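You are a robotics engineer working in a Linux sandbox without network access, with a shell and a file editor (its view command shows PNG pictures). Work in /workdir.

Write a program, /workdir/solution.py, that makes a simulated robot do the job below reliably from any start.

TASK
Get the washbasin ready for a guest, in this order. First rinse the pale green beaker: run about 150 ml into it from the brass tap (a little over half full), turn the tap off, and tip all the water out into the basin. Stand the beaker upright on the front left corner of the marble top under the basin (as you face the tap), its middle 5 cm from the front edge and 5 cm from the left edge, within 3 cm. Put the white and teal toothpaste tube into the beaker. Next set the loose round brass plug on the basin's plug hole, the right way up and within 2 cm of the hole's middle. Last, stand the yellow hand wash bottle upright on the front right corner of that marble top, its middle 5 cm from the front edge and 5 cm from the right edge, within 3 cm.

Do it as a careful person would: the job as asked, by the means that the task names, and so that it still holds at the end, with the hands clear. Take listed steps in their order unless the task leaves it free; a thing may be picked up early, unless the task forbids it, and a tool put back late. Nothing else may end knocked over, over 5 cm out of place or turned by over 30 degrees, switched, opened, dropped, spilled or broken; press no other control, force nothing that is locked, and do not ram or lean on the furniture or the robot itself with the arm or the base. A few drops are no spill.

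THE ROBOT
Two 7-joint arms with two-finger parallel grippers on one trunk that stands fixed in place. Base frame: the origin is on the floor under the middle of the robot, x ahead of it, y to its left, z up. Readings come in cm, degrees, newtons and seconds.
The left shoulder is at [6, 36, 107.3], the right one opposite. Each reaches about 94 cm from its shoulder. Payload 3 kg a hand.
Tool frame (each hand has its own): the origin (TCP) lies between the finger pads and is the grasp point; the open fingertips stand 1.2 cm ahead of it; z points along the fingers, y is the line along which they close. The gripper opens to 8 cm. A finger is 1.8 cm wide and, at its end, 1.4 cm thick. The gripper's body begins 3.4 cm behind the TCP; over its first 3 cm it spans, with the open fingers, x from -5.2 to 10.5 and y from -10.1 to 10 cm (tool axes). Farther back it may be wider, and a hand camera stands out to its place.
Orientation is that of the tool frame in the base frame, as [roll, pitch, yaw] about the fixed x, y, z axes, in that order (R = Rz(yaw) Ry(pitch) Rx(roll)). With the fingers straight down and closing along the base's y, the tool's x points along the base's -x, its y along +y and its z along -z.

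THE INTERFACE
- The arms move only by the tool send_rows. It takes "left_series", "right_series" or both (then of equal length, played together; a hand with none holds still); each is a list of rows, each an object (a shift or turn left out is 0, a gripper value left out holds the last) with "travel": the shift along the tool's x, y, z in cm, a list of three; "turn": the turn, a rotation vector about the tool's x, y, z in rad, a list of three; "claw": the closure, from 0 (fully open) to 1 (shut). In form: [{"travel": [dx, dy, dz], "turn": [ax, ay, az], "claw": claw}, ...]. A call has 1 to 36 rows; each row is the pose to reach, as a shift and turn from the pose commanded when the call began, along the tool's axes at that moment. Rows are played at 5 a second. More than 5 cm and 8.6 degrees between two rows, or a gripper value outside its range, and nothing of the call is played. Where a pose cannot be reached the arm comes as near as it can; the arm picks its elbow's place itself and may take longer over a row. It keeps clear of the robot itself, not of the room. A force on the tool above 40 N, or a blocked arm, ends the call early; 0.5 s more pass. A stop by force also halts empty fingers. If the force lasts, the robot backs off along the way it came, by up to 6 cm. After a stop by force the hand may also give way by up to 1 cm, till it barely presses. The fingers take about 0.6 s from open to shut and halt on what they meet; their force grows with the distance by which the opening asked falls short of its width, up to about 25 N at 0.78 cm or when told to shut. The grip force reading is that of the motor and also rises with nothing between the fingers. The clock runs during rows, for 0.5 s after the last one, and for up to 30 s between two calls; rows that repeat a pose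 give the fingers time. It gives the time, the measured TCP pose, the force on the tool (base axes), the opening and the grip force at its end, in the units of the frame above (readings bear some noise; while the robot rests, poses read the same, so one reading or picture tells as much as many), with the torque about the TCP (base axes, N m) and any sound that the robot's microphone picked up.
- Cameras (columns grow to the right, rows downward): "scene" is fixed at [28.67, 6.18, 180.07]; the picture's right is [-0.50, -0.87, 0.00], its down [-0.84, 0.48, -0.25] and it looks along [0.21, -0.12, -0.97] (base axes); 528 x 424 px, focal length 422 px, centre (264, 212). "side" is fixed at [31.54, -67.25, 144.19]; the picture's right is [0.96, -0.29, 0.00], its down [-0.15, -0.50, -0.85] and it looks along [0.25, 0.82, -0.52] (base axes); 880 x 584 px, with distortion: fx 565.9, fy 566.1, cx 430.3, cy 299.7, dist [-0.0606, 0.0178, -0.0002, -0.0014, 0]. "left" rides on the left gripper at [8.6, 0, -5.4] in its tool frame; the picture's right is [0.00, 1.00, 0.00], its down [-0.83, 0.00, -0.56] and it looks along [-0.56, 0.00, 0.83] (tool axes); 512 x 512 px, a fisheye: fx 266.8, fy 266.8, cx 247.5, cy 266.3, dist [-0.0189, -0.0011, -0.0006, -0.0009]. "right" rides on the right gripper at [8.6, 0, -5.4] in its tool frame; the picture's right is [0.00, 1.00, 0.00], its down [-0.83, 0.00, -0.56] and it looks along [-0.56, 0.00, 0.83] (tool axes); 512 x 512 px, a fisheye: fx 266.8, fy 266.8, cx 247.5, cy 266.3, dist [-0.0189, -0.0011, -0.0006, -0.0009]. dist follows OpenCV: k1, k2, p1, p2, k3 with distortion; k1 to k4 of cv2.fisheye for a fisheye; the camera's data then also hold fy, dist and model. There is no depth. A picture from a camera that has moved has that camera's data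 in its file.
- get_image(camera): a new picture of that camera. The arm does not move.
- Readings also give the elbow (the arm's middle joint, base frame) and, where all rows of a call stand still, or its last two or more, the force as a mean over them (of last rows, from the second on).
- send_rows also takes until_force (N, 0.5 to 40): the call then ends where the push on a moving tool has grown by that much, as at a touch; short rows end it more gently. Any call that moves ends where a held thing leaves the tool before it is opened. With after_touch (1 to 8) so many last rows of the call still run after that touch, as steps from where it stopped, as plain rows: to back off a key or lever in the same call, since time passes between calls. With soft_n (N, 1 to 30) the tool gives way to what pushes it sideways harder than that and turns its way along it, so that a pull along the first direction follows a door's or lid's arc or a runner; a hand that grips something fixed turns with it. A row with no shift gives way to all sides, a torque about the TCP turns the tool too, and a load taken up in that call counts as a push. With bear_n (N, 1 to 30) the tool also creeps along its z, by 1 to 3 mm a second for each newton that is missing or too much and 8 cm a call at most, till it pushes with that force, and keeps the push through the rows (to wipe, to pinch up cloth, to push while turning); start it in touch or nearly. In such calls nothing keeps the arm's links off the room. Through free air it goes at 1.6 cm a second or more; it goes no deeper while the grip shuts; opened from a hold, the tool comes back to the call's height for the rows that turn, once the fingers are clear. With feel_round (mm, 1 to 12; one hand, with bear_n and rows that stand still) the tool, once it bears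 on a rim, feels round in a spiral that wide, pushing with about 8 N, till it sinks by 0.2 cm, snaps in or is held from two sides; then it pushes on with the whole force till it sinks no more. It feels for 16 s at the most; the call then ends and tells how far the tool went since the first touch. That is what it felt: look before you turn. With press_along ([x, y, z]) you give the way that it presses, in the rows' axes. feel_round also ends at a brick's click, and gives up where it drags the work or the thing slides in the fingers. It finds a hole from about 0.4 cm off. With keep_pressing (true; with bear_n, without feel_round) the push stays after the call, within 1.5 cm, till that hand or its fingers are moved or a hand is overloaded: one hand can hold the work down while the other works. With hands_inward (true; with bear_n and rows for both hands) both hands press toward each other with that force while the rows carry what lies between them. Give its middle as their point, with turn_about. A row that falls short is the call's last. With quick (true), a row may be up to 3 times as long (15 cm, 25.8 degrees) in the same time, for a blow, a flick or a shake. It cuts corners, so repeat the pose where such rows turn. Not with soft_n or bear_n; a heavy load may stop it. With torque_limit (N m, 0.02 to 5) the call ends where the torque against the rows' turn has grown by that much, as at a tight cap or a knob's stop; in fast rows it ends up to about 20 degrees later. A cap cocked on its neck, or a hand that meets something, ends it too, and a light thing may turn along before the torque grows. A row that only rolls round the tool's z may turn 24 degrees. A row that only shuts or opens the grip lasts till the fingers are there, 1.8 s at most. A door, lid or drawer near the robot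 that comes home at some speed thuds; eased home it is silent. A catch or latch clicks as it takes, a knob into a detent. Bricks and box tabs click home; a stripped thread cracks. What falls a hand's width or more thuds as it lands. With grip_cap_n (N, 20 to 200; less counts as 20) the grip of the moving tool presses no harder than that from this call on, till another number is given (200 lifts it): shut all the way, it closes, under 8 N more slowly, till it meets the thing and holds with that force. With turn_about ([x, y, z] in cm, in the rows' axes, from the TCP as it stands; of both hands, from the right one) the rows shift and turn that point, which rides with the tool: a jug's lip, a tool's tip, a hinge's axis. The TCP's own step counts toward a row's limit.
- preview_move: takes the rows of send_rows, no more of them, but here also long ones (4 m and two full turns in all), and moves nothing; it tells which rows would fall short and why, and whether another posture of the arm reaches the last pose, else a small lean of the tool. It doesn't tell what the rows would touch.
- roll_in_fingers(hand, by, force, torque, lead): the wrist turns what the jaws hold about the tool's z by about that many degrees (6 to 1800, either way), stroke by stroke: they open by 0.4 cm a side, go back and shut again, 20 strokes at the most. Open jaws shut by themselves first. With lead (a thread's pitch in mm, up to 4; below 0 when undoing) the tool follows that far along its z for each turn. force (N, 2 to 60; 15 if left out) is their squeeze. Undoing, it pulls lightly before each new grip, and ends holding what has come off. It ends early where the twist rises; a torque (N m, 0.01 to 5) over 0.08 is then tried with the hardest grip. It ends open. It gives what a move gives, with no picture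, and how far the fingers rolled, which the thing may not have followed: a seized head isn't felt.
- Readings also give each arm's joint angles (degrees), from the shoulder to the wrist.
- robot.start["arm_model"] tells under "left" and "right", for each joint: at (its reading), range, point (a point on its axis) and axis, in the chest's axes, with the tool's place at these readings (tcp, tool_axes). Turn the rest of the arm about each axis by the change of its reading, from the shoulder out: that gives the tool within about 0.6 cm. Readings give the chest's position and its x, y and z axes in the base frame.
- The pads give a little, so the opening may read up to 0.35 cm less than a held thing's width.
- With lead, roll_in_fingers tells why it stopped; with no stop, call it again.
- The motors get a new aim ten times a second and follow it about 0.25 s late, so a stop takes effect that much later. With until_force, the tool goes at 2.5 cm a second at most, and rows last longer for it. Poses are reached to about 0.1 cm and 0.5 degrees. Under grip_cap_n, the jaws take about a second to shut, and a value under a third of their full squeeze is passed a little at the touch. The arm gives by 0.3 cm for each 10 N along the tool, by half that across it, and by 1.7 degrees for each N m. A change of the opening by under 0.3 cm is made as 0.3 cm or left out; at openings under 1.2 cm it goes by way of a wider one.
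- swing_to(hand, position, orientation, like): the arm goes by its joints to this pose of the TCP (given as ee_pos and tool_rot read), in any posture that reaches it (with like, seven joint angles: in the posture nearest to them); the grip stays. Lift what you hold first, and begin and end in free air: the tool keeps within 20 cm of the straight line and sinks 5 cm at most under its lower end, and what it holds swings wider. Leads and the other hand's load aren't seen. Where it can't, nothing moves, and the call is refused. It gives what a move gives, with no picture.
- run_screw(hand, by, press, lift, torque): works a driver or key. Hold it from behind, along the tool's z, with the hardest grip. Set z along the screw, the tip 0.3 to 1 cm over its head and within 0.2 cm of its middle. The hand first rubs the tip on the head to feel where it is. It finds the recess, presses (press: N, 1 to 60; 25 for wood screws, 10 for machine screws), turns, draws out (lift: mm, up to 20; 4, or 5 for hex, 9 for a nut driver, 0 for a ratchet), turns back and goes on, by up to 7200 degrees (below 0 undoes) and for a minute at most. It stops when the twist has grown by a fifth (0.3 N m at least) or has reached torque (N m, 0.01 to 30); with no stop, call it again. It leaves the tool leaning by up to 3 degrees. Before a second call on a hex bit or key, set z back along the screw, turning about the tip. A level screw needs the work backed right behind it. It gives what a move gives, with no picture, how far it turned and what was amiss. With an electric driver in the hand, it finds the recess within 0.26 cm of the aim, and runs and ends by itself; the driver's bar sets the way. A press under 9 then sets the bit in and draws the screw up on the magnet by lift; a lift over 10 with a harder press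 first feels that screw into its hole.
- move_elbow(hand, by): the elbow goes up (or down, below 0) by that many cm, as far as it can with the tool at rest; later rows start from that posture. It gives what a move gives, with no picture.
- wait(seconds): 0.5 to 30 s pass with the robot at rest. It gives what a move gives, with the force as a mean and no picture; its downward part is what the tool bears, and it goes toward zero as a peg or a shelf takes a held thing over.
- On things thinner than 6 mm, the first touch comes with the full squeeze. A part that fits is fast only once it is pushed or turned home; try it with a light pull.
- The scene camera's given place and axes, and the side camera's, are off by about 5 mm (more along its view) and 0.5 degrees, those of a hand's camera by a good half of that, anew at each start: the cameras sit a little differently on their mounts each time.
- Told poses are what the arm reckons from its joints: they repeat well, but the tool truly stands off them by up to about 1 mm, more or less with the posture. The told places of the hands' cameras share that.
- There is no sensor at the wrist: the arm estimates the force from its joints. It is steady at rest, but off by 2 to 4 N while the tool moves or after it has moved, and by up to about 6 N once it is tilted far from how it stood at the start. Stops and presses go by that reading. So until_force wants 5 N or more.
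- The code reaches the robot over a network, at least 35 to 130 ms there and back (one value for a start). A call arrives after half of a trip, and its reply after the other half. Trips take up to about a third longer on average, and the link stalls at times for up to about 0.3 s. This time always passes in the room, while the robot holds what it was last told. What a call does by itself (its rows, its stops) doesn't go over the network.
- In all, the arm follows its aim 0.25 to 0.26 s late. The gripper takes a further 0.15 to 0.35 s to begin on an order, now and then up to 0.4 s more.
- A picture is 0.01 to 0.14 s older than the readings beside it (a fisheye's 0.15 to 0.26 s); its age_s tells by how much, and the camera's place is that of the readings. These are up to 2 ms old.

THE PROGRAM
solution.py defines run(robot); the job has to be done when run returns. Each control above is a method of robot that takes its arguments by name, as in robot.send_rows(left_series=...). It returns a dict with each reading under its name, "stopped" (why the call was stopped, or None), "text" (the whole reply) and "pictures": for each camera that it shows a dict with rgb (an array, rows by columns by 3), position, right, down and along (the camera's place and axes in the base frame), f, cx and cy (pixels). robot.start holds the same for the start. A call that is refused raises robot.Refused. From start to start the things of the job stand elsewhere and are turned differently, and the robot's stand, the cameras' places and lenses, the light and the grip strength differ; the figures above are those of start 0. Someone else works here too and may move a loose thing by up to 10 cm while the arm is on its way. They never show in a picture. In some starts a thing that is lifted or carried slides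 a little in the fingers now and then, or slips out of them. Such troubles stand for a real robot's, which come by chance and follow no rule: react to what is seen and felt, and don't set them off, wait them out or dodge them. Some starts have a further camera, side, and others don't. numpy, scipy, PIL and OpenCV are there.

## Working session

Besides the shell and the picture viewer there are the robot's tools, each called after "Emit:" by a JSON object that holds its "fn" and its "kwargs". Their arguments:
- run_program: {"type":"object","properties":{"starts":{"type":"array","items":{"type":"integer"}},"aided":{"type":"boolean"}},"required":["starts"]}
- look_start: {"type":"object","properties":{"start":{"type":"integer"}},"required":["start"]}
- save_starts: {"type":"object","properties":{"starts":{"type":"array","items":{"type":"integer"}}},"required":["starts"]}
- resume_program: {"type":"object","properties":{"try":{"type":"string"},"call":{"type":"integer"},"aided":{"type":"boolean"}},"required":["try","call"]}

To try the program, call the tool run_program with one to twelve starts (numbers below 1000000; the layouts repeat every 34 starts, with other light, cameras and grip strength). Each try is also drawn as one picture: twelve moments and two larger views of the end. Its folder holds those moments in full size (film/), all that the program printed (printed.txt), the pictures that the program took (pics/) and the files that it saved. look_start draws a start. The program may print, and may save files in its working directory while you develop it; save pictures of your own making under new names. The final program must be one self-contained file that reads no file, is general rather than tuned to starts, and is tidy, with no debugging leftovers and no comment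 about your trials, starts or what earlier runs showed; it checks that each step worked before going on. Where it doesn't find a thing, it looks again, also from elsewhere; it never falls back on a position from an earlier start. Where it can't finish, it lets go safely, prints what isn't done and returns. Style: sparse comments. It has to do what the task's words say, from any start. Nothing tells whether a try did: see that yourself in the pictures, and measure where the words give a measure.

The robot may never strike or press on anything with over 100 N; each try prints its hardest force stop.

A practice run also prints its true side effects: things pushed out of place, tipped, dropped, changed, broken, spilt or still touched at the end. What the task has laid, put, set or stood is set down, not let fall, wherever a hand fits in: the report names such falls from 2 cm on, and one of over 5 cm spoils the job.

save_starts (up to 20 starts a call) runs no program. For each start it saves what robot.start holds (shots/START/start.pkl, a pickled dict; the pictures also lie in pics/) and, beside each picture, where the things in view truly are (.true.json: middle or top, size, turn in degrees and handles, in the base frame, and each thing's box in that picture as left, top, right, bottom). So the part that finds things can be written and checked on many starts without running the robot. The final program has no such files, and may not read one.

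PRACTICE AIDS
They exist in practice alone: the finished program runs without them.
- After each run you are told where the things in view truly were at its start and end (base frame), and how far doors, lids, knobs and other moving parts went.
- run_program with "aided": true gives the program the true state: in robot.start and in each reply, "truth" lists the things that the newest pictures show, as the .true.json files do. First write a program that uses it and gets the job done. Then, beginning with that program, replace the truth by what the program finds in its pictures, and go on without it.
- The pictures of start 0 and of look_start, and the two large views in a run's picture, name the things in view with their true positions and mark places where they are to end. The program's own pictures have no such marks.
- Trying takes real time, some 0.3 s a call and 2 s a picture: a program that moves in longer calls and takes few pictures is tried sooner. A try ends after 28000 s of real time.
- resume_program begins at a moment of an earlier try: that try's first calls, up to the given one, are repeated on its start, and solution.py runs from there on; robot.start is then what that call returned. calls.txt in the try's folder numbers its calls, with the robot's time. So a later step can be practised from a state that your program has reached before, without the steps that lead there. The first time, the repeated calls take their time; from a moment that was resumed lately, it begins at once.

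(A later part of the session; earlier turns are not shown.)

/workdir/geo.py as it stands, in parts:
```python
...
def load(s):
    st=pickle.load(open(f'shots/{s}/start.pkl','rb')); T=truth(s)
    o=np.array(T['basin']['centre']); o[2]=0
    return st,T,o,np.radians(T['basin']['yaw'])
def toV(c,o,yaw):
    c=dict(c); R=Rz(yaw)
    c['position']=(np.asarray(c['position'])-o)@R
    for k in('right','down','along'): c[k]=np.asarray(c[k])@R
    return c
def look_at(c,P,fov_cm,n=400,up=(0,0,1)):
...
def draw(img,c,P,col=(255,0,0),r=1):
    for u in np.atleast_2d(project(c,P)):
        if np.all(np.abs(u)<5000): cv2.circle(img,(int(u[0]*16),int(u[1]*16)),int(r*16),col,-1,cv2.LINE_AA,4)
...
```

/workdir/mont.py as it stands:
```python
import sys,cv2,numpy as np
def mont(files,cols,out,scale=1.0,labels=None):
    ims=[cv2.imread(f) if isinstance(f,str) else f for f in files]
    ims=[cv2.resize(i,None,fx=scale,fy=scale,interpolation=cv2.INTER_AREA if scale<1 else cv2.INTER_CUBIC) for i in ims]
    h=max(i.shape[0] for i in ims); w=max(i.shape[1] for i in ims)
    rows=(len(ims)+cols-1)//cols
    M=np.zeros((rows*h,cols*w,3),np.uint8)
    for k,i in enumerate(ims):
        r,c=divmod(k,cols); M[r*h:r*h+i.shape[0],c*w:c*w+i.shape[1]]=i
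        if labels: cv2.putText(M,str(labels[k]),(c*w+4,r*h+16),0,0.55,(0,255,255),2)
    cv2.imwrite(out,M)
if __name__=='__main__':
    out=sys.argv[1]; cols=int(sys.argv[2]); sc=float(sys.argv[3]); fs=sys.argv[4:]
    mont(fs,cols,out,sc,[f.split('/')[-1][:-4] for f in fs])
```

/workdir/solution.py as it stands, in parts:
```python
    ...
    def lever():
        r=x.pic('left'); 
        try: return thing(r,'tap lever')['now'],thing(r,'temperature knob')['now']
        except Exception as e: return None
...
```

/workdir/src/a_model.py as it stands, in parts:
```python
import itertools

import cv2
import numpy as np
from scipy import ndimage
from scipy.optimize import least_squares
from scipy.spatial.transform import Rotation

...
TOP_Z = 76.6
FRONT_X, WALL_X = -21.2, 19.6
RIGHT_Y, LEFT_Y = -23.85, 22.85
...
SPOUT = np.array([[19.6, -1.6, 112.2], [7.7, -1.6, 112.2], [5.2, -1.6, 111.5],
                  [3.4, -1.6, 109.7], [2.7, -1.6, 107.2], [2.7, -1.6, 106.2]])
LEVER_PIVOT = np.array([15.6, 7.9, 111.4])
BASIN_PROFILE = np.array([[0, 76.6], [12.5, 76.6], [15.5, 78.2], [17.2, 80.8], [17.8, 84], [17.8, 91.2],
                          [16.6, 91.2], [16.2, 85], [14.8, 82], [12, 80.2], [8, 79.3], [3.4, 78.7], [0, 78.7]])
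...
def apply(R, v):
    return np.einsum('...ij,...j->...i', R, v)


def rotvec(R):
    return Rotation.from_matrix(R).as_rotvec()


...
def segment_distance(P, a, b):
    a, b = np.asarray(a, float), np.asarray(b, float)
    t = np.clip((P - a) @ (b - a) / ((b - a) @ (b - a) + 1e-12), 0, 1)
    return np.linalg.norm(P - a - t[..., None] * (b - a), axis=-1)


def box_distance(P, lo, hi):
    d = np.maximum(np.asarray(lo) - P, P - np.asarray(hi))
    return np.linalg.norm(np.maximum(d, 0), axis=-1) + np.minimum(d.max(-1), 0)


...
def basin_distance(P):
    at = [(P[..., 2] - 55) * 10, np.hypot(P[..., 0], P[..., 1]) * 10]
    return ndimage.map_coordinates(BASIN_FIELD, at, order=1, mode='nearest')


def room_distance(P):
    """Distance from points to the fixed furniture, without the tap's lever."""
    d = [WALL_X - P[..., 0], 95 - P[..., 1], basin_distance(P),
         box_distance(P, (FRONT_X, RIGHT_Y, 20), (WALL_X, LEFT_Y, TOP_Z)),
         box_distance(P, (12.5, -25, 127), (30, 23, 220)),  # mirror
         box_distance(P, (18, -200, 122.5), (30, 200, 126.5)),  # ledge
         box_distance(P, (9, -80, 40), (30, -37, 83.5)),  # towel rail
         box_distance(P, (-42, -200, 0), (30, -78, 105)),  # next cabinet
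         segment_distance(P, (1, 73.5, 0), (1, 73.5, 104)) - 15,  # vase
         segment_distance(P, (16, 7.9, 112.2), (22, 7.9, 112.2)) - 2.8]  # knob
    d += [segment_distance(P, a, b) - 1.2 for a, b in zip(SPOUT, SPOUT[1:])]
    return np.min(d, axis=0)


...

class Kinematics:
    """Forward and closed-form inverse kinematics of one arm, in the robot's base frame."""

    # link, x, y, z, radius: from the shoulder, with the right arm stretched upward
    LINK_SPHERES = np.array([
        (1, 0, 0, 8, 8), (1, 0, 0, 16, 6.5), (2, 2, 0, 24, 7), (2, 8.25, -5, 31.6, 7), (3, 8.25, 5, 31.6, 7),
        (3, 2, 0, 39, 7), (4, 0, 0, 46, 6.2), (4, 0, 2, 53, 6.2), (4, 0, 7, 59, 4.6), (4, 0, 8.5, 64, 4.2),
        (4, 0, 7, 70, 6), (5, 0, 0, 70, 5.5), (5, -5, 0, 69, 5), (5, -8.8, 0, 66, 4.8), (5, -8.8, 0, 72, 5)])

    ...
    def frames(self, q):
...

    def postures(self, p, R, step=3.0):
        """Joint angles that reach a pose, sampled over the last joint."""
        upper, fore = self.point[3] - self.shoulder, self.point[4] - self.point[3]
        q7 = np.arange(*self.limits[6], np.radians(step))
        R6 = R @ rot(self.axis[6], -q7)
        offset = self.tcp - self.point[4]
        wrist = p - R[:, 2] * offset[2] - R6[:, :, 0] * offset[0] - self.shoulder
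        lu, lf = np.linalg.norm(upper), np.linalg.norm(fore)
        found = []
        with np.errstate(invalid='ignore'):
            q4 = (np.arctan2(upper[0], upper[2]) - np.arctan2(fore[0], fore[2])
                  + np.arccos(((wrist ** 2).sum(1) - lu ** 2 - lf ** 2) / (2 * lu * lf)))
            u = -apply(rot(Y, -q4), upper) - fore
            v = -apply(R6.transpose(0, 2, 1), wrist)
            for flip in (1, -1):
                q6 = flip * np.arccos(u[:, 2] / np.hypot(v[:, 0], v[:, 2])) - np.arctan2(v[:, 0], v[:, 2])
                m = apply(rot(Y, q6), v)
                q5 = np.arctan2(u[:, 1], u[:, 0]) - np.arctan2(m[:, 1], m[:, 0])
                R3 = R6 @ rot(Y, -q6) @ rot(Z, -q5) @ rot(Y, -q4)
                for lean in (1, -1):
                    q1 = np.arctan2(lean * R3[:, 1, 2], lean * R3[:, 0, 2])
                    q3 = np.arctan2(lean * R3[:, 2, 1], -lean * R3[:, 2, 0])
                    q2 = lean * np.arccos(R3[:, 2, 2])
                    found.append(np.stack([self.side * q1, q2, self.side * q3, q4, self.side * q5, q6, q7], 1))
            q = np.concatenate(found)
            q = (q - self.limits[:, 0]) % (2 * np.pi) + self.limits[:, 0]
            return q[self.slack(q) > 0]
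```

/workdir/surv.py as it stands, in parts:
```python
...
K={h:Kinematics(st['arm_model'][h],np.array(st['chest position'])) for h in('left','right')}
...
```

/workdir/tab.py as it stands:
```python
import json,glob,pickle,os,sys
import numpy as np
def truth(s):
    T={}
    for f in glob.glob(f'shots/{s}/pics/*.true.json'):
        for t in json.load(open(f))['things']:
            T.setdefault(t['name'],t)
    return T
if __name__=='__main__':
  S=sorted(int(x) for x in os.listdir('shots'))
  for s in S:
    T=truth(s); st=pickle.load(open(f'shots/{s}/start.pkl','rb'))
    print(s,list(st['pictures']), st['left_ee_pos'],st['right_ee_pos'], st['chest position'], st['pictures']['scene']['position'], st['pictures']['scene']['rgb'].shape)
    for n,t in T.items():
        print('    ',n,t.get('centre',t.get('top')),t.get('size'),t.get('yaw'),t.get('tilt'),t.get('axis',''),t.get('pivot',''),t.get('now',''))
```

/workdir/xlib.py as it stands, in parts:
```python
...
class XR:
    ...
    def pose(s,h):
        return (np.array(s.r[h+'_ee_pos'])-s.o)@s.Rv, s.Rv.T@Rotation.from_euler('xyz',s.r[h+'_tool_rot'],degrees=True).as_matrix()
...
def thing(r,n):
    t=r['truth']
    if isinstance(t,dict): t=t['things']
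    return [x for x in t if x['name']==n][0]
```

View /workdir/v/a.png

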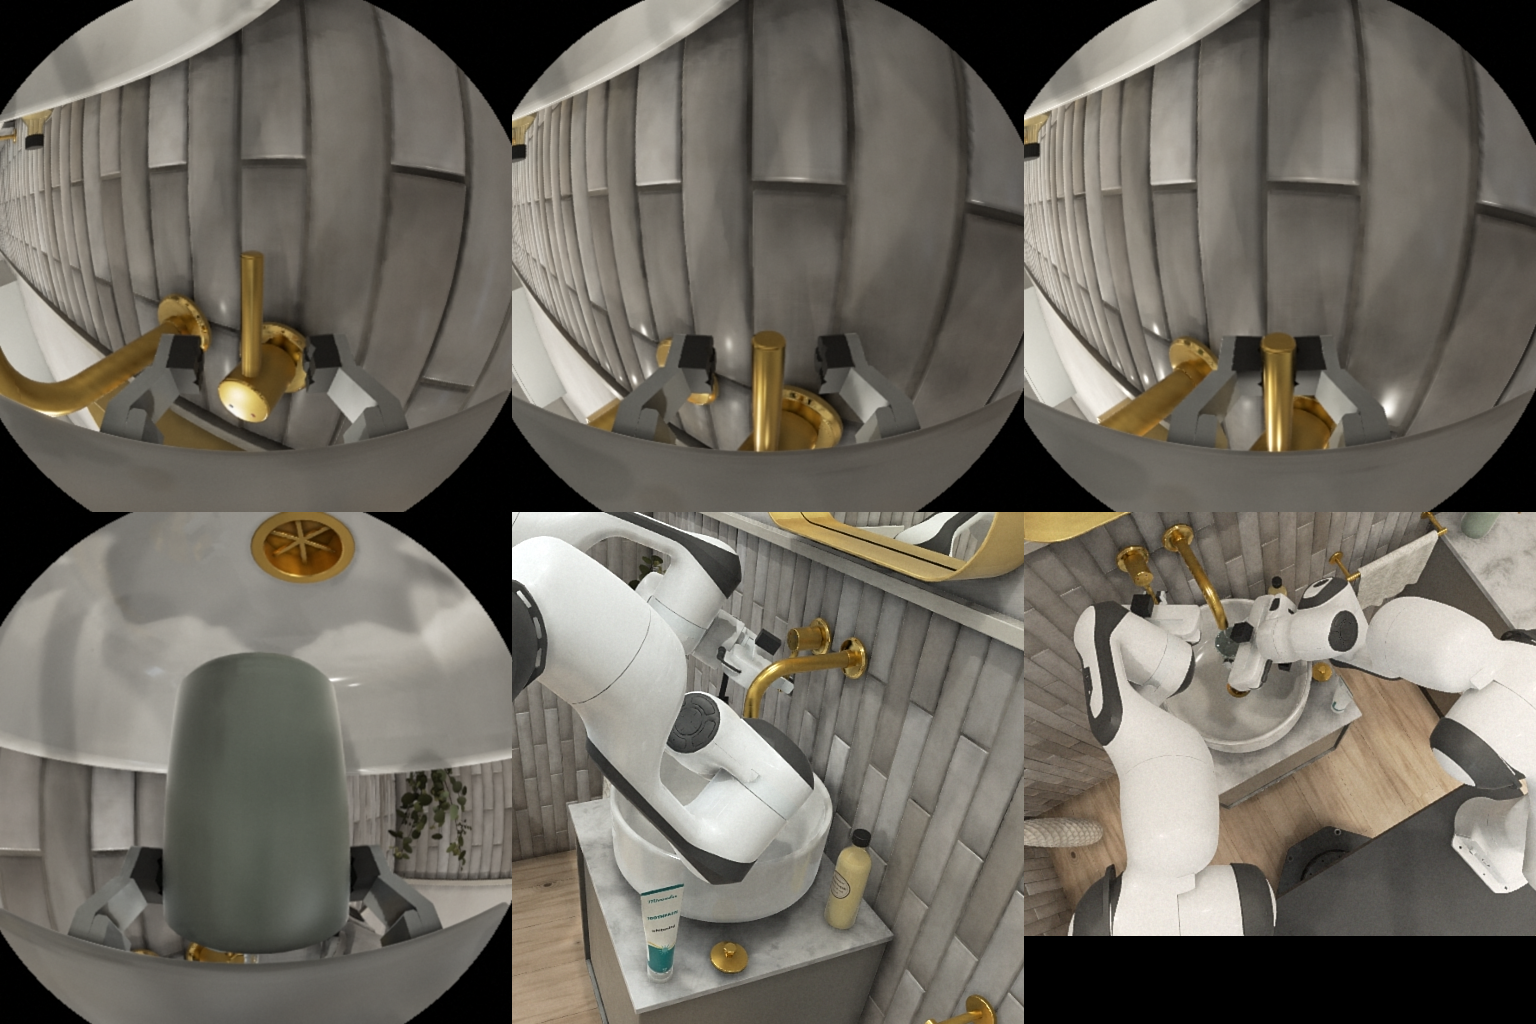

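```bash
cd /workdir; cat > fitik.py <<'E'
from surv import *
import pickle
np.set_printoptions(precision=1,suppress=True,linewidth=200)
def jac(k,q):
    R,t=k.frames(q); w=apply(R,k.axis); pt=apply(R,k.point)+t; p=R[6]@k.tcp+t[6]
    return np.vstack([np.cross(w,p-pt).T/100,w.T]),p,R[6]
def follow(k,q,poses,W=np.ones(7),pull=0,rest=None,sub=2):
    q=q.copy()
    for p,R in poses:
        for it in range(6):
            J,pc,Rc=jac(k,q); e=np.r_[(p-pc)/100,rotvec(R@Rc.T)]
            w=W.copy()
            for _ in range(3):
                Jw=J*w; dq=w*(J.T@np.linalg.solve(Jw@J.T+1e-6*np.eye(6),e))
                bad=((q+dq>k.limits[:,1])&(dq>0))|((q+dq<k.limits[:,0])&(dq<0))
                if not (bad&(w>1e-5)).any(): break
                w[bad]=1e-6
            q=np.clip(q+dq,*k.limits.T)
    return q
def segs(files):
    out=[]
    for f in files:
        l,_=pickle.load(open(f,'rb'))
        for n,k,q0,r in l:
            if n!='send_rows' or r['stopped']: continue
            for h in('left','right'):
                if h+'_series' in k and 'travel' in k[h+'_series'][0]:
                    q=np.radians(q0[h]); p,R=K[h].pose(q); rows=k[h+'_series']
                    T=np.array([[0,0,0]]+[x['travel'] for x in rows]); Wv=np.array([[0,0,0]]+[x['turn'] for x in rows])
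                    T=np.array([(T[i//2]+T[(i+1)//2])/2 for i in range(1,2*len(rows)+1)]); Wv=np.array([(Wv[i//2]+Wv[(i+1)//2])/2 for i in range(1,2*len(rows)+1)])
                    out.append((h,q,[(p+R@a,R@Rotation.from_rotvec(b).as_matrix()) for a,b in zip(T,Wv)],np.radians(r[h+'_joint angles'])))
    return out
if __name__=='__main__':
    for h,q,poses,q1 in segs(sys.argv[1:]):
        qs=follow(K[h],q,poses); print(h,len(poses)//2,np.degrees(q1),'err',np.degrees(q1-qs))
E
python3 fitik.py runs/003_start0/xlog.pkl runs/004_start0/xlog.pkl | head -20
```

```text
left 8 [ 16.  -21.6 -10.8 133.9  15.6  42.  -39.3] err [-0.1 -0.1  0.   0.1 -0.2 -0.1  0.1]
left 7 [  47.7   -8.   -42.7  130.9  109.6   27.3 -128.6] err [-1.4  0.3  1.3 -0.1  0.1  0.4 -0.1]
right 12 [ 12.9 -10.5  40.7 130.6 -20.8  48.   76.6] err [-0.1  0.1  0.  -0.   0.1 -0.1 -0. ]
right 6 [ 91.6  26.9 -29.8 108.9 -46.1  56.8 118.8] err [-4.5 -1.5  5.5 -0.2 -3.2  1.5  1.8]
right 1 [ 91.4  27.1 -29.9 108.7 -46.   56.7 118.5] err [-0.1  0.1 -0.1  0.1 -0.1 -0.1 -0.2]
right 3 [101.4  40.4 -41.1 109.  -35.2  46.8 119. ] err [ 0.5  0.2 -0.4 -0.1  0.5  0.3  0.1]
right 11 [107.5  54.7 -53.2 109.6 -15.4  35.  106.4] err [ 11.2   8.9 -12.2   1.5  20.2  -5.  -12.6]
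right 5 [111.5  52.7 -58.  110.9 -12.6  36.8 101.8] err [ 1.7  2.1 -1.9  0.1  4.1 -0.6 -2.8]
right 5 [119.3  40.  -68.4 109.9 -17.5  47.8  95. ] err [-0.3 -0.2  0.3 -0.2 -0.3  0.3  0.1]
right 10 [ 70.5  22.1 -50.3 124.4 -55.1 -20.2  62. ] err [ 1.4  0.7 -1.7  0.1  1.  -1.1 -0.3]
right 3 [ 37.5  32.8 -26.9 104.3 -81.8 -32.8  71.1] err [ 0.   0.   0.  -0.1 -0.7  0.   0.4]
right 1 [ 33.8  33.9 -22.4 104.7 -78.2 -31.4  66.1] err [-2.8 -0.9  3.4  0.7  0.   1.5 -1.7]
left 6 [  55.5   14.4  -37.6  114.9  149.4   26.  -146. ] err [ 0.9  0.1 -0.9  0.  -0.2 -0.1  0.7]
left 3 [  52.    27.8  -35.1  101.1  147.8   25.9 -137.7] err [-0.1 -0.2  0.   0.1 -0.5  0.1  0.3]
left 9 [  49.    37.7  -33.4   89.   147.1   24.3 -132.3] err [ 0.2  0.1 -0.3  0.2  0.5  0.6 -0.5]
left 2 [  47.6   36.9  -30.7   88.3  139.7   20.7 -124.7] err [-0.   0.2  0.  -0.4 -0.1 -0.1  0.2]
left 2 [  49.2   37.4  -33.3   89.3  147.1   23.9 -132. ] err [ 0.3 -0.4 -0.1  0.5  0.1 -0.2  0.1]
left 3 [  46.3   36.1  -28.3   88.3  131.3   18.2 -116.8] err [ 0.1  0.5 -0.3 -0.6  0.2  0.  -0.3]
left 3 [  48.7   37.1  -32.8   89.7  146.4   24.4 -131.4] err [-0.1 -0.6  0.4  0.9 -0.5  0.3  0.7]
left 4 [  44.9   34.9  -25.4   88.9  121.3   15.8 -106.7] err [ 0.   0.6 -0.1 -0.8 -0.2 -0.3  0. ]
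```

```bash
cd /workdir; python3 - <<'E'
s=open('src/a_model.py').read()
s=s.replace("""import itertools

import cv2
import numpy as np
from scipy import ndimage
from scipy.optimize import least_squares
""","""from dataclasses import dataclass, field

import cv2
import numpy as np
from scipy import ndimage
from scipy.optimize import least_squares
from scipy.sparse.csgraph import dijkstra
""")
s=s.replace("""    def postures(self""","""    def trace(self, q, P, R):
        \"\"\"Joint angles with which the controller follows paths (path, step, ...) from postures q.\"\"\"
        course, sound = [], np.ones(len(q), bool)
        for i in range(P.shape[1]):
            before = q
            for _ in range(2):
                F, t = self.frames(q)
                axis, p = apply(F, self.axis), F[:, 6] @ self.tcp + t[:, 6]
                J = np.concatenate([np.cross(axis, p[:, None] - apply(F, self.point) - t) / 100, axis], -1)
                miss = np.concatenate([(P[:, i] - p) / 100, np.cross(F[:, 6], R[:, i], axis=1).sum(2) / 2], -1)
                q = q + (J @ np.linalg.solve(J.transpose(0, 2, 1) @ J + 1e-5 * np.eye(6), miss[..., None]))[..., 0]
            sound &= (np.abs(miss).max(1) < 0.01) & (np.abs(q - before).max(1) < 0.3)
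            course.append(q)
        return np.stack(course, 1), sound

    def postures(self""")
s=s.replace("""class Kinematics:""",'''# Rings (height, half width, half thickness) that outline each loose thing.
SHAPES = {
    'beaker': [(0, 3.25, 3.25), (0.5, 3.5, 3.5), (8.8, 3.55, 3.55)],
    'tube': [(0, 1.65, 1.65), (2.5, 1.8, 1.8), (16.5, 2.8, 0.1)],
    'plug': [(0, 2.2, 2.2), (0.8, 2.7, 2.7), (1.2, 2.7, 2.7), (3.0, 0.9, 0.9)],
    'bottle': [(0, 2.3, 2.3), (0.4, 2.4, 2.4), (13, 2.4, 2.4), (17.1, 1.25, 1.25)],
}


@dataclass
class Thing:
    """A loose thing: the middle of its foot and its axes."""
    name: str
    p: np.ndarray
    R: np.ndarray = field(default_factory=lambda: np.eye(3))

    @property
    def height(self):
        return SHAPES[self.name][-1][0]

    def at(self, height):
        return self.p + height * self.R[:, 2]

    def skin(self, around=10, pitch=2.0):
        z, a, b = np.array(SHAPES[self.name]).T
        levels = np.union1d(z, np.arange(pitch, z[-1], pitch))[:, None]
        t = np.linspace(0, 2 * np.pi, around, endpoint=False)
        rings = np.stack([np.interp(levels, z, a) * np.cos(t), np.interp(levels, z, b) * np.sin(t), levels + 0 * t], -1)
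        return self.p + rings.reshape(-1, 3) @ self.R.T

    def distance(self, P):
        z, a, _ = np.array(SHAPES[self.name]).T
        local = (P - self.p) @ self.R
        beside = np.hypot(local[..., 0], local[..., 1]) - np.interp(local[..., 2], z, a)
        beyond = np.maximum(-local[..., 2], local[..., 2] - z[-1])
        return np.hypot(np.maximum(beside, 0), np.maximum(beyond, 0)) + np.minimum(np.maximum(beside, beyond), 0)

    def seen_from(self, p, R):
        return Thing(self.name, (self.p - p) @ R, R.T @ self.R)

    def carried_to(self, p, R):
        return Thing(self.name, p + R @ self.p, R @ self.R)


class Kinematics:''')
s=s.replace('''def room_distance(P):
    """Distance from points to the fixed furniture, without the tap's lever."""
    d = [WALL_X - P[..., 0], 95 - P[..., 1], basin_distance(P),
         box_distance(P, (FRONT_X, RIGHT_Y, 20), (WALL_X, LEFT_Y, TOP_Z)),
''','''def top_distance(P):
    return box_distance(P, (FRONT_X, RIGHT_Y, 20), (WALL_X, LEFT_Y, TOP_Z))


def spout_distance(P):
    return np.min([segment_distance(P, a, b) for a, b in zip(SPOUT, SPOUT[1:])], axis=0) - 1.2


def lever_distance(P):
    return segment_distance(P, LEVER_PIVOT, LEVER_PIVOT - 7.5 * Z) - 0.6


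def room_distance(P):
    """Distance from points to the fixed furniture, without the tap's lever."""
    d = [WALL_X - P[..., 0], 95 - P[..., 1], basin_distance(P), top_distance(P), spout_distance(P),
''')
s=s.replace("    d += [segment_distance(P, a, b) - 1.2 for a, b in zip(SPOUT, SPOUT[1:])]\n","")
s=s.replace("""    d = np.maximum(np.asarray(lo) - P, P - np.asarray(hi))
    return np.linalg.norm(np.maximum(d, 0), axis=-1) + np.minimum(d.max(-1), 0)""","""    x, y, z = (np.maximum(lo[i] - P[..., i], P[..., i] - hi[i]) for i in range(3))
    outside = np.sqrt(np.maximum(x, 0) ** 2 + np.maximum(y, 0) ** 2 + np.maximum(z, 0) ** 2)
    return outside + np.minimum(np.maximum(np.maximum(x, y), z), 0)""")
s=s.replace("""    return np.linalg.norm(P - a - t[..., None] * (b - a), axis=-1)""","""    d = P - a - t[..., None] * (b - a)
    return np.sqrt(np.einsum('...i,...i', d, d))""")
s=s.replace("""[17.2, 80.8], [17.8, 84], [17.8, 91.2]""","""[16.9, 80.8], [17.35, 84], [17.8, 91.2]""")
open('src/a_model.py','w').write(s)
E
cat > t2.py <<'E'
from geo import *
import sys; sys.path.insert(0,'src')
from a_model import *
from mont import mont
ims=[];L=[]
t=np.linspace(0,2*np.pi,100)
for s in [0,13,1,12]:
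    st,T,o,y=load(s); c=toV(st['pictures']['side'],o,y); v=look_at(c,(0,0,84),52,800); im=v['rgb'][...,::-1].copy()
    for r,z in BASIN_PROFILE[1:6]:
        draw(im,v,np.c_[r*np.cos(t),r*np.sin(t),z+0*t],(0,0,255),0.7)
    ims.append(im); L.append(s)
mont(ims,2,'v/a.png',1,L)
E
python3 t2.py
```

```text
(no output)
```

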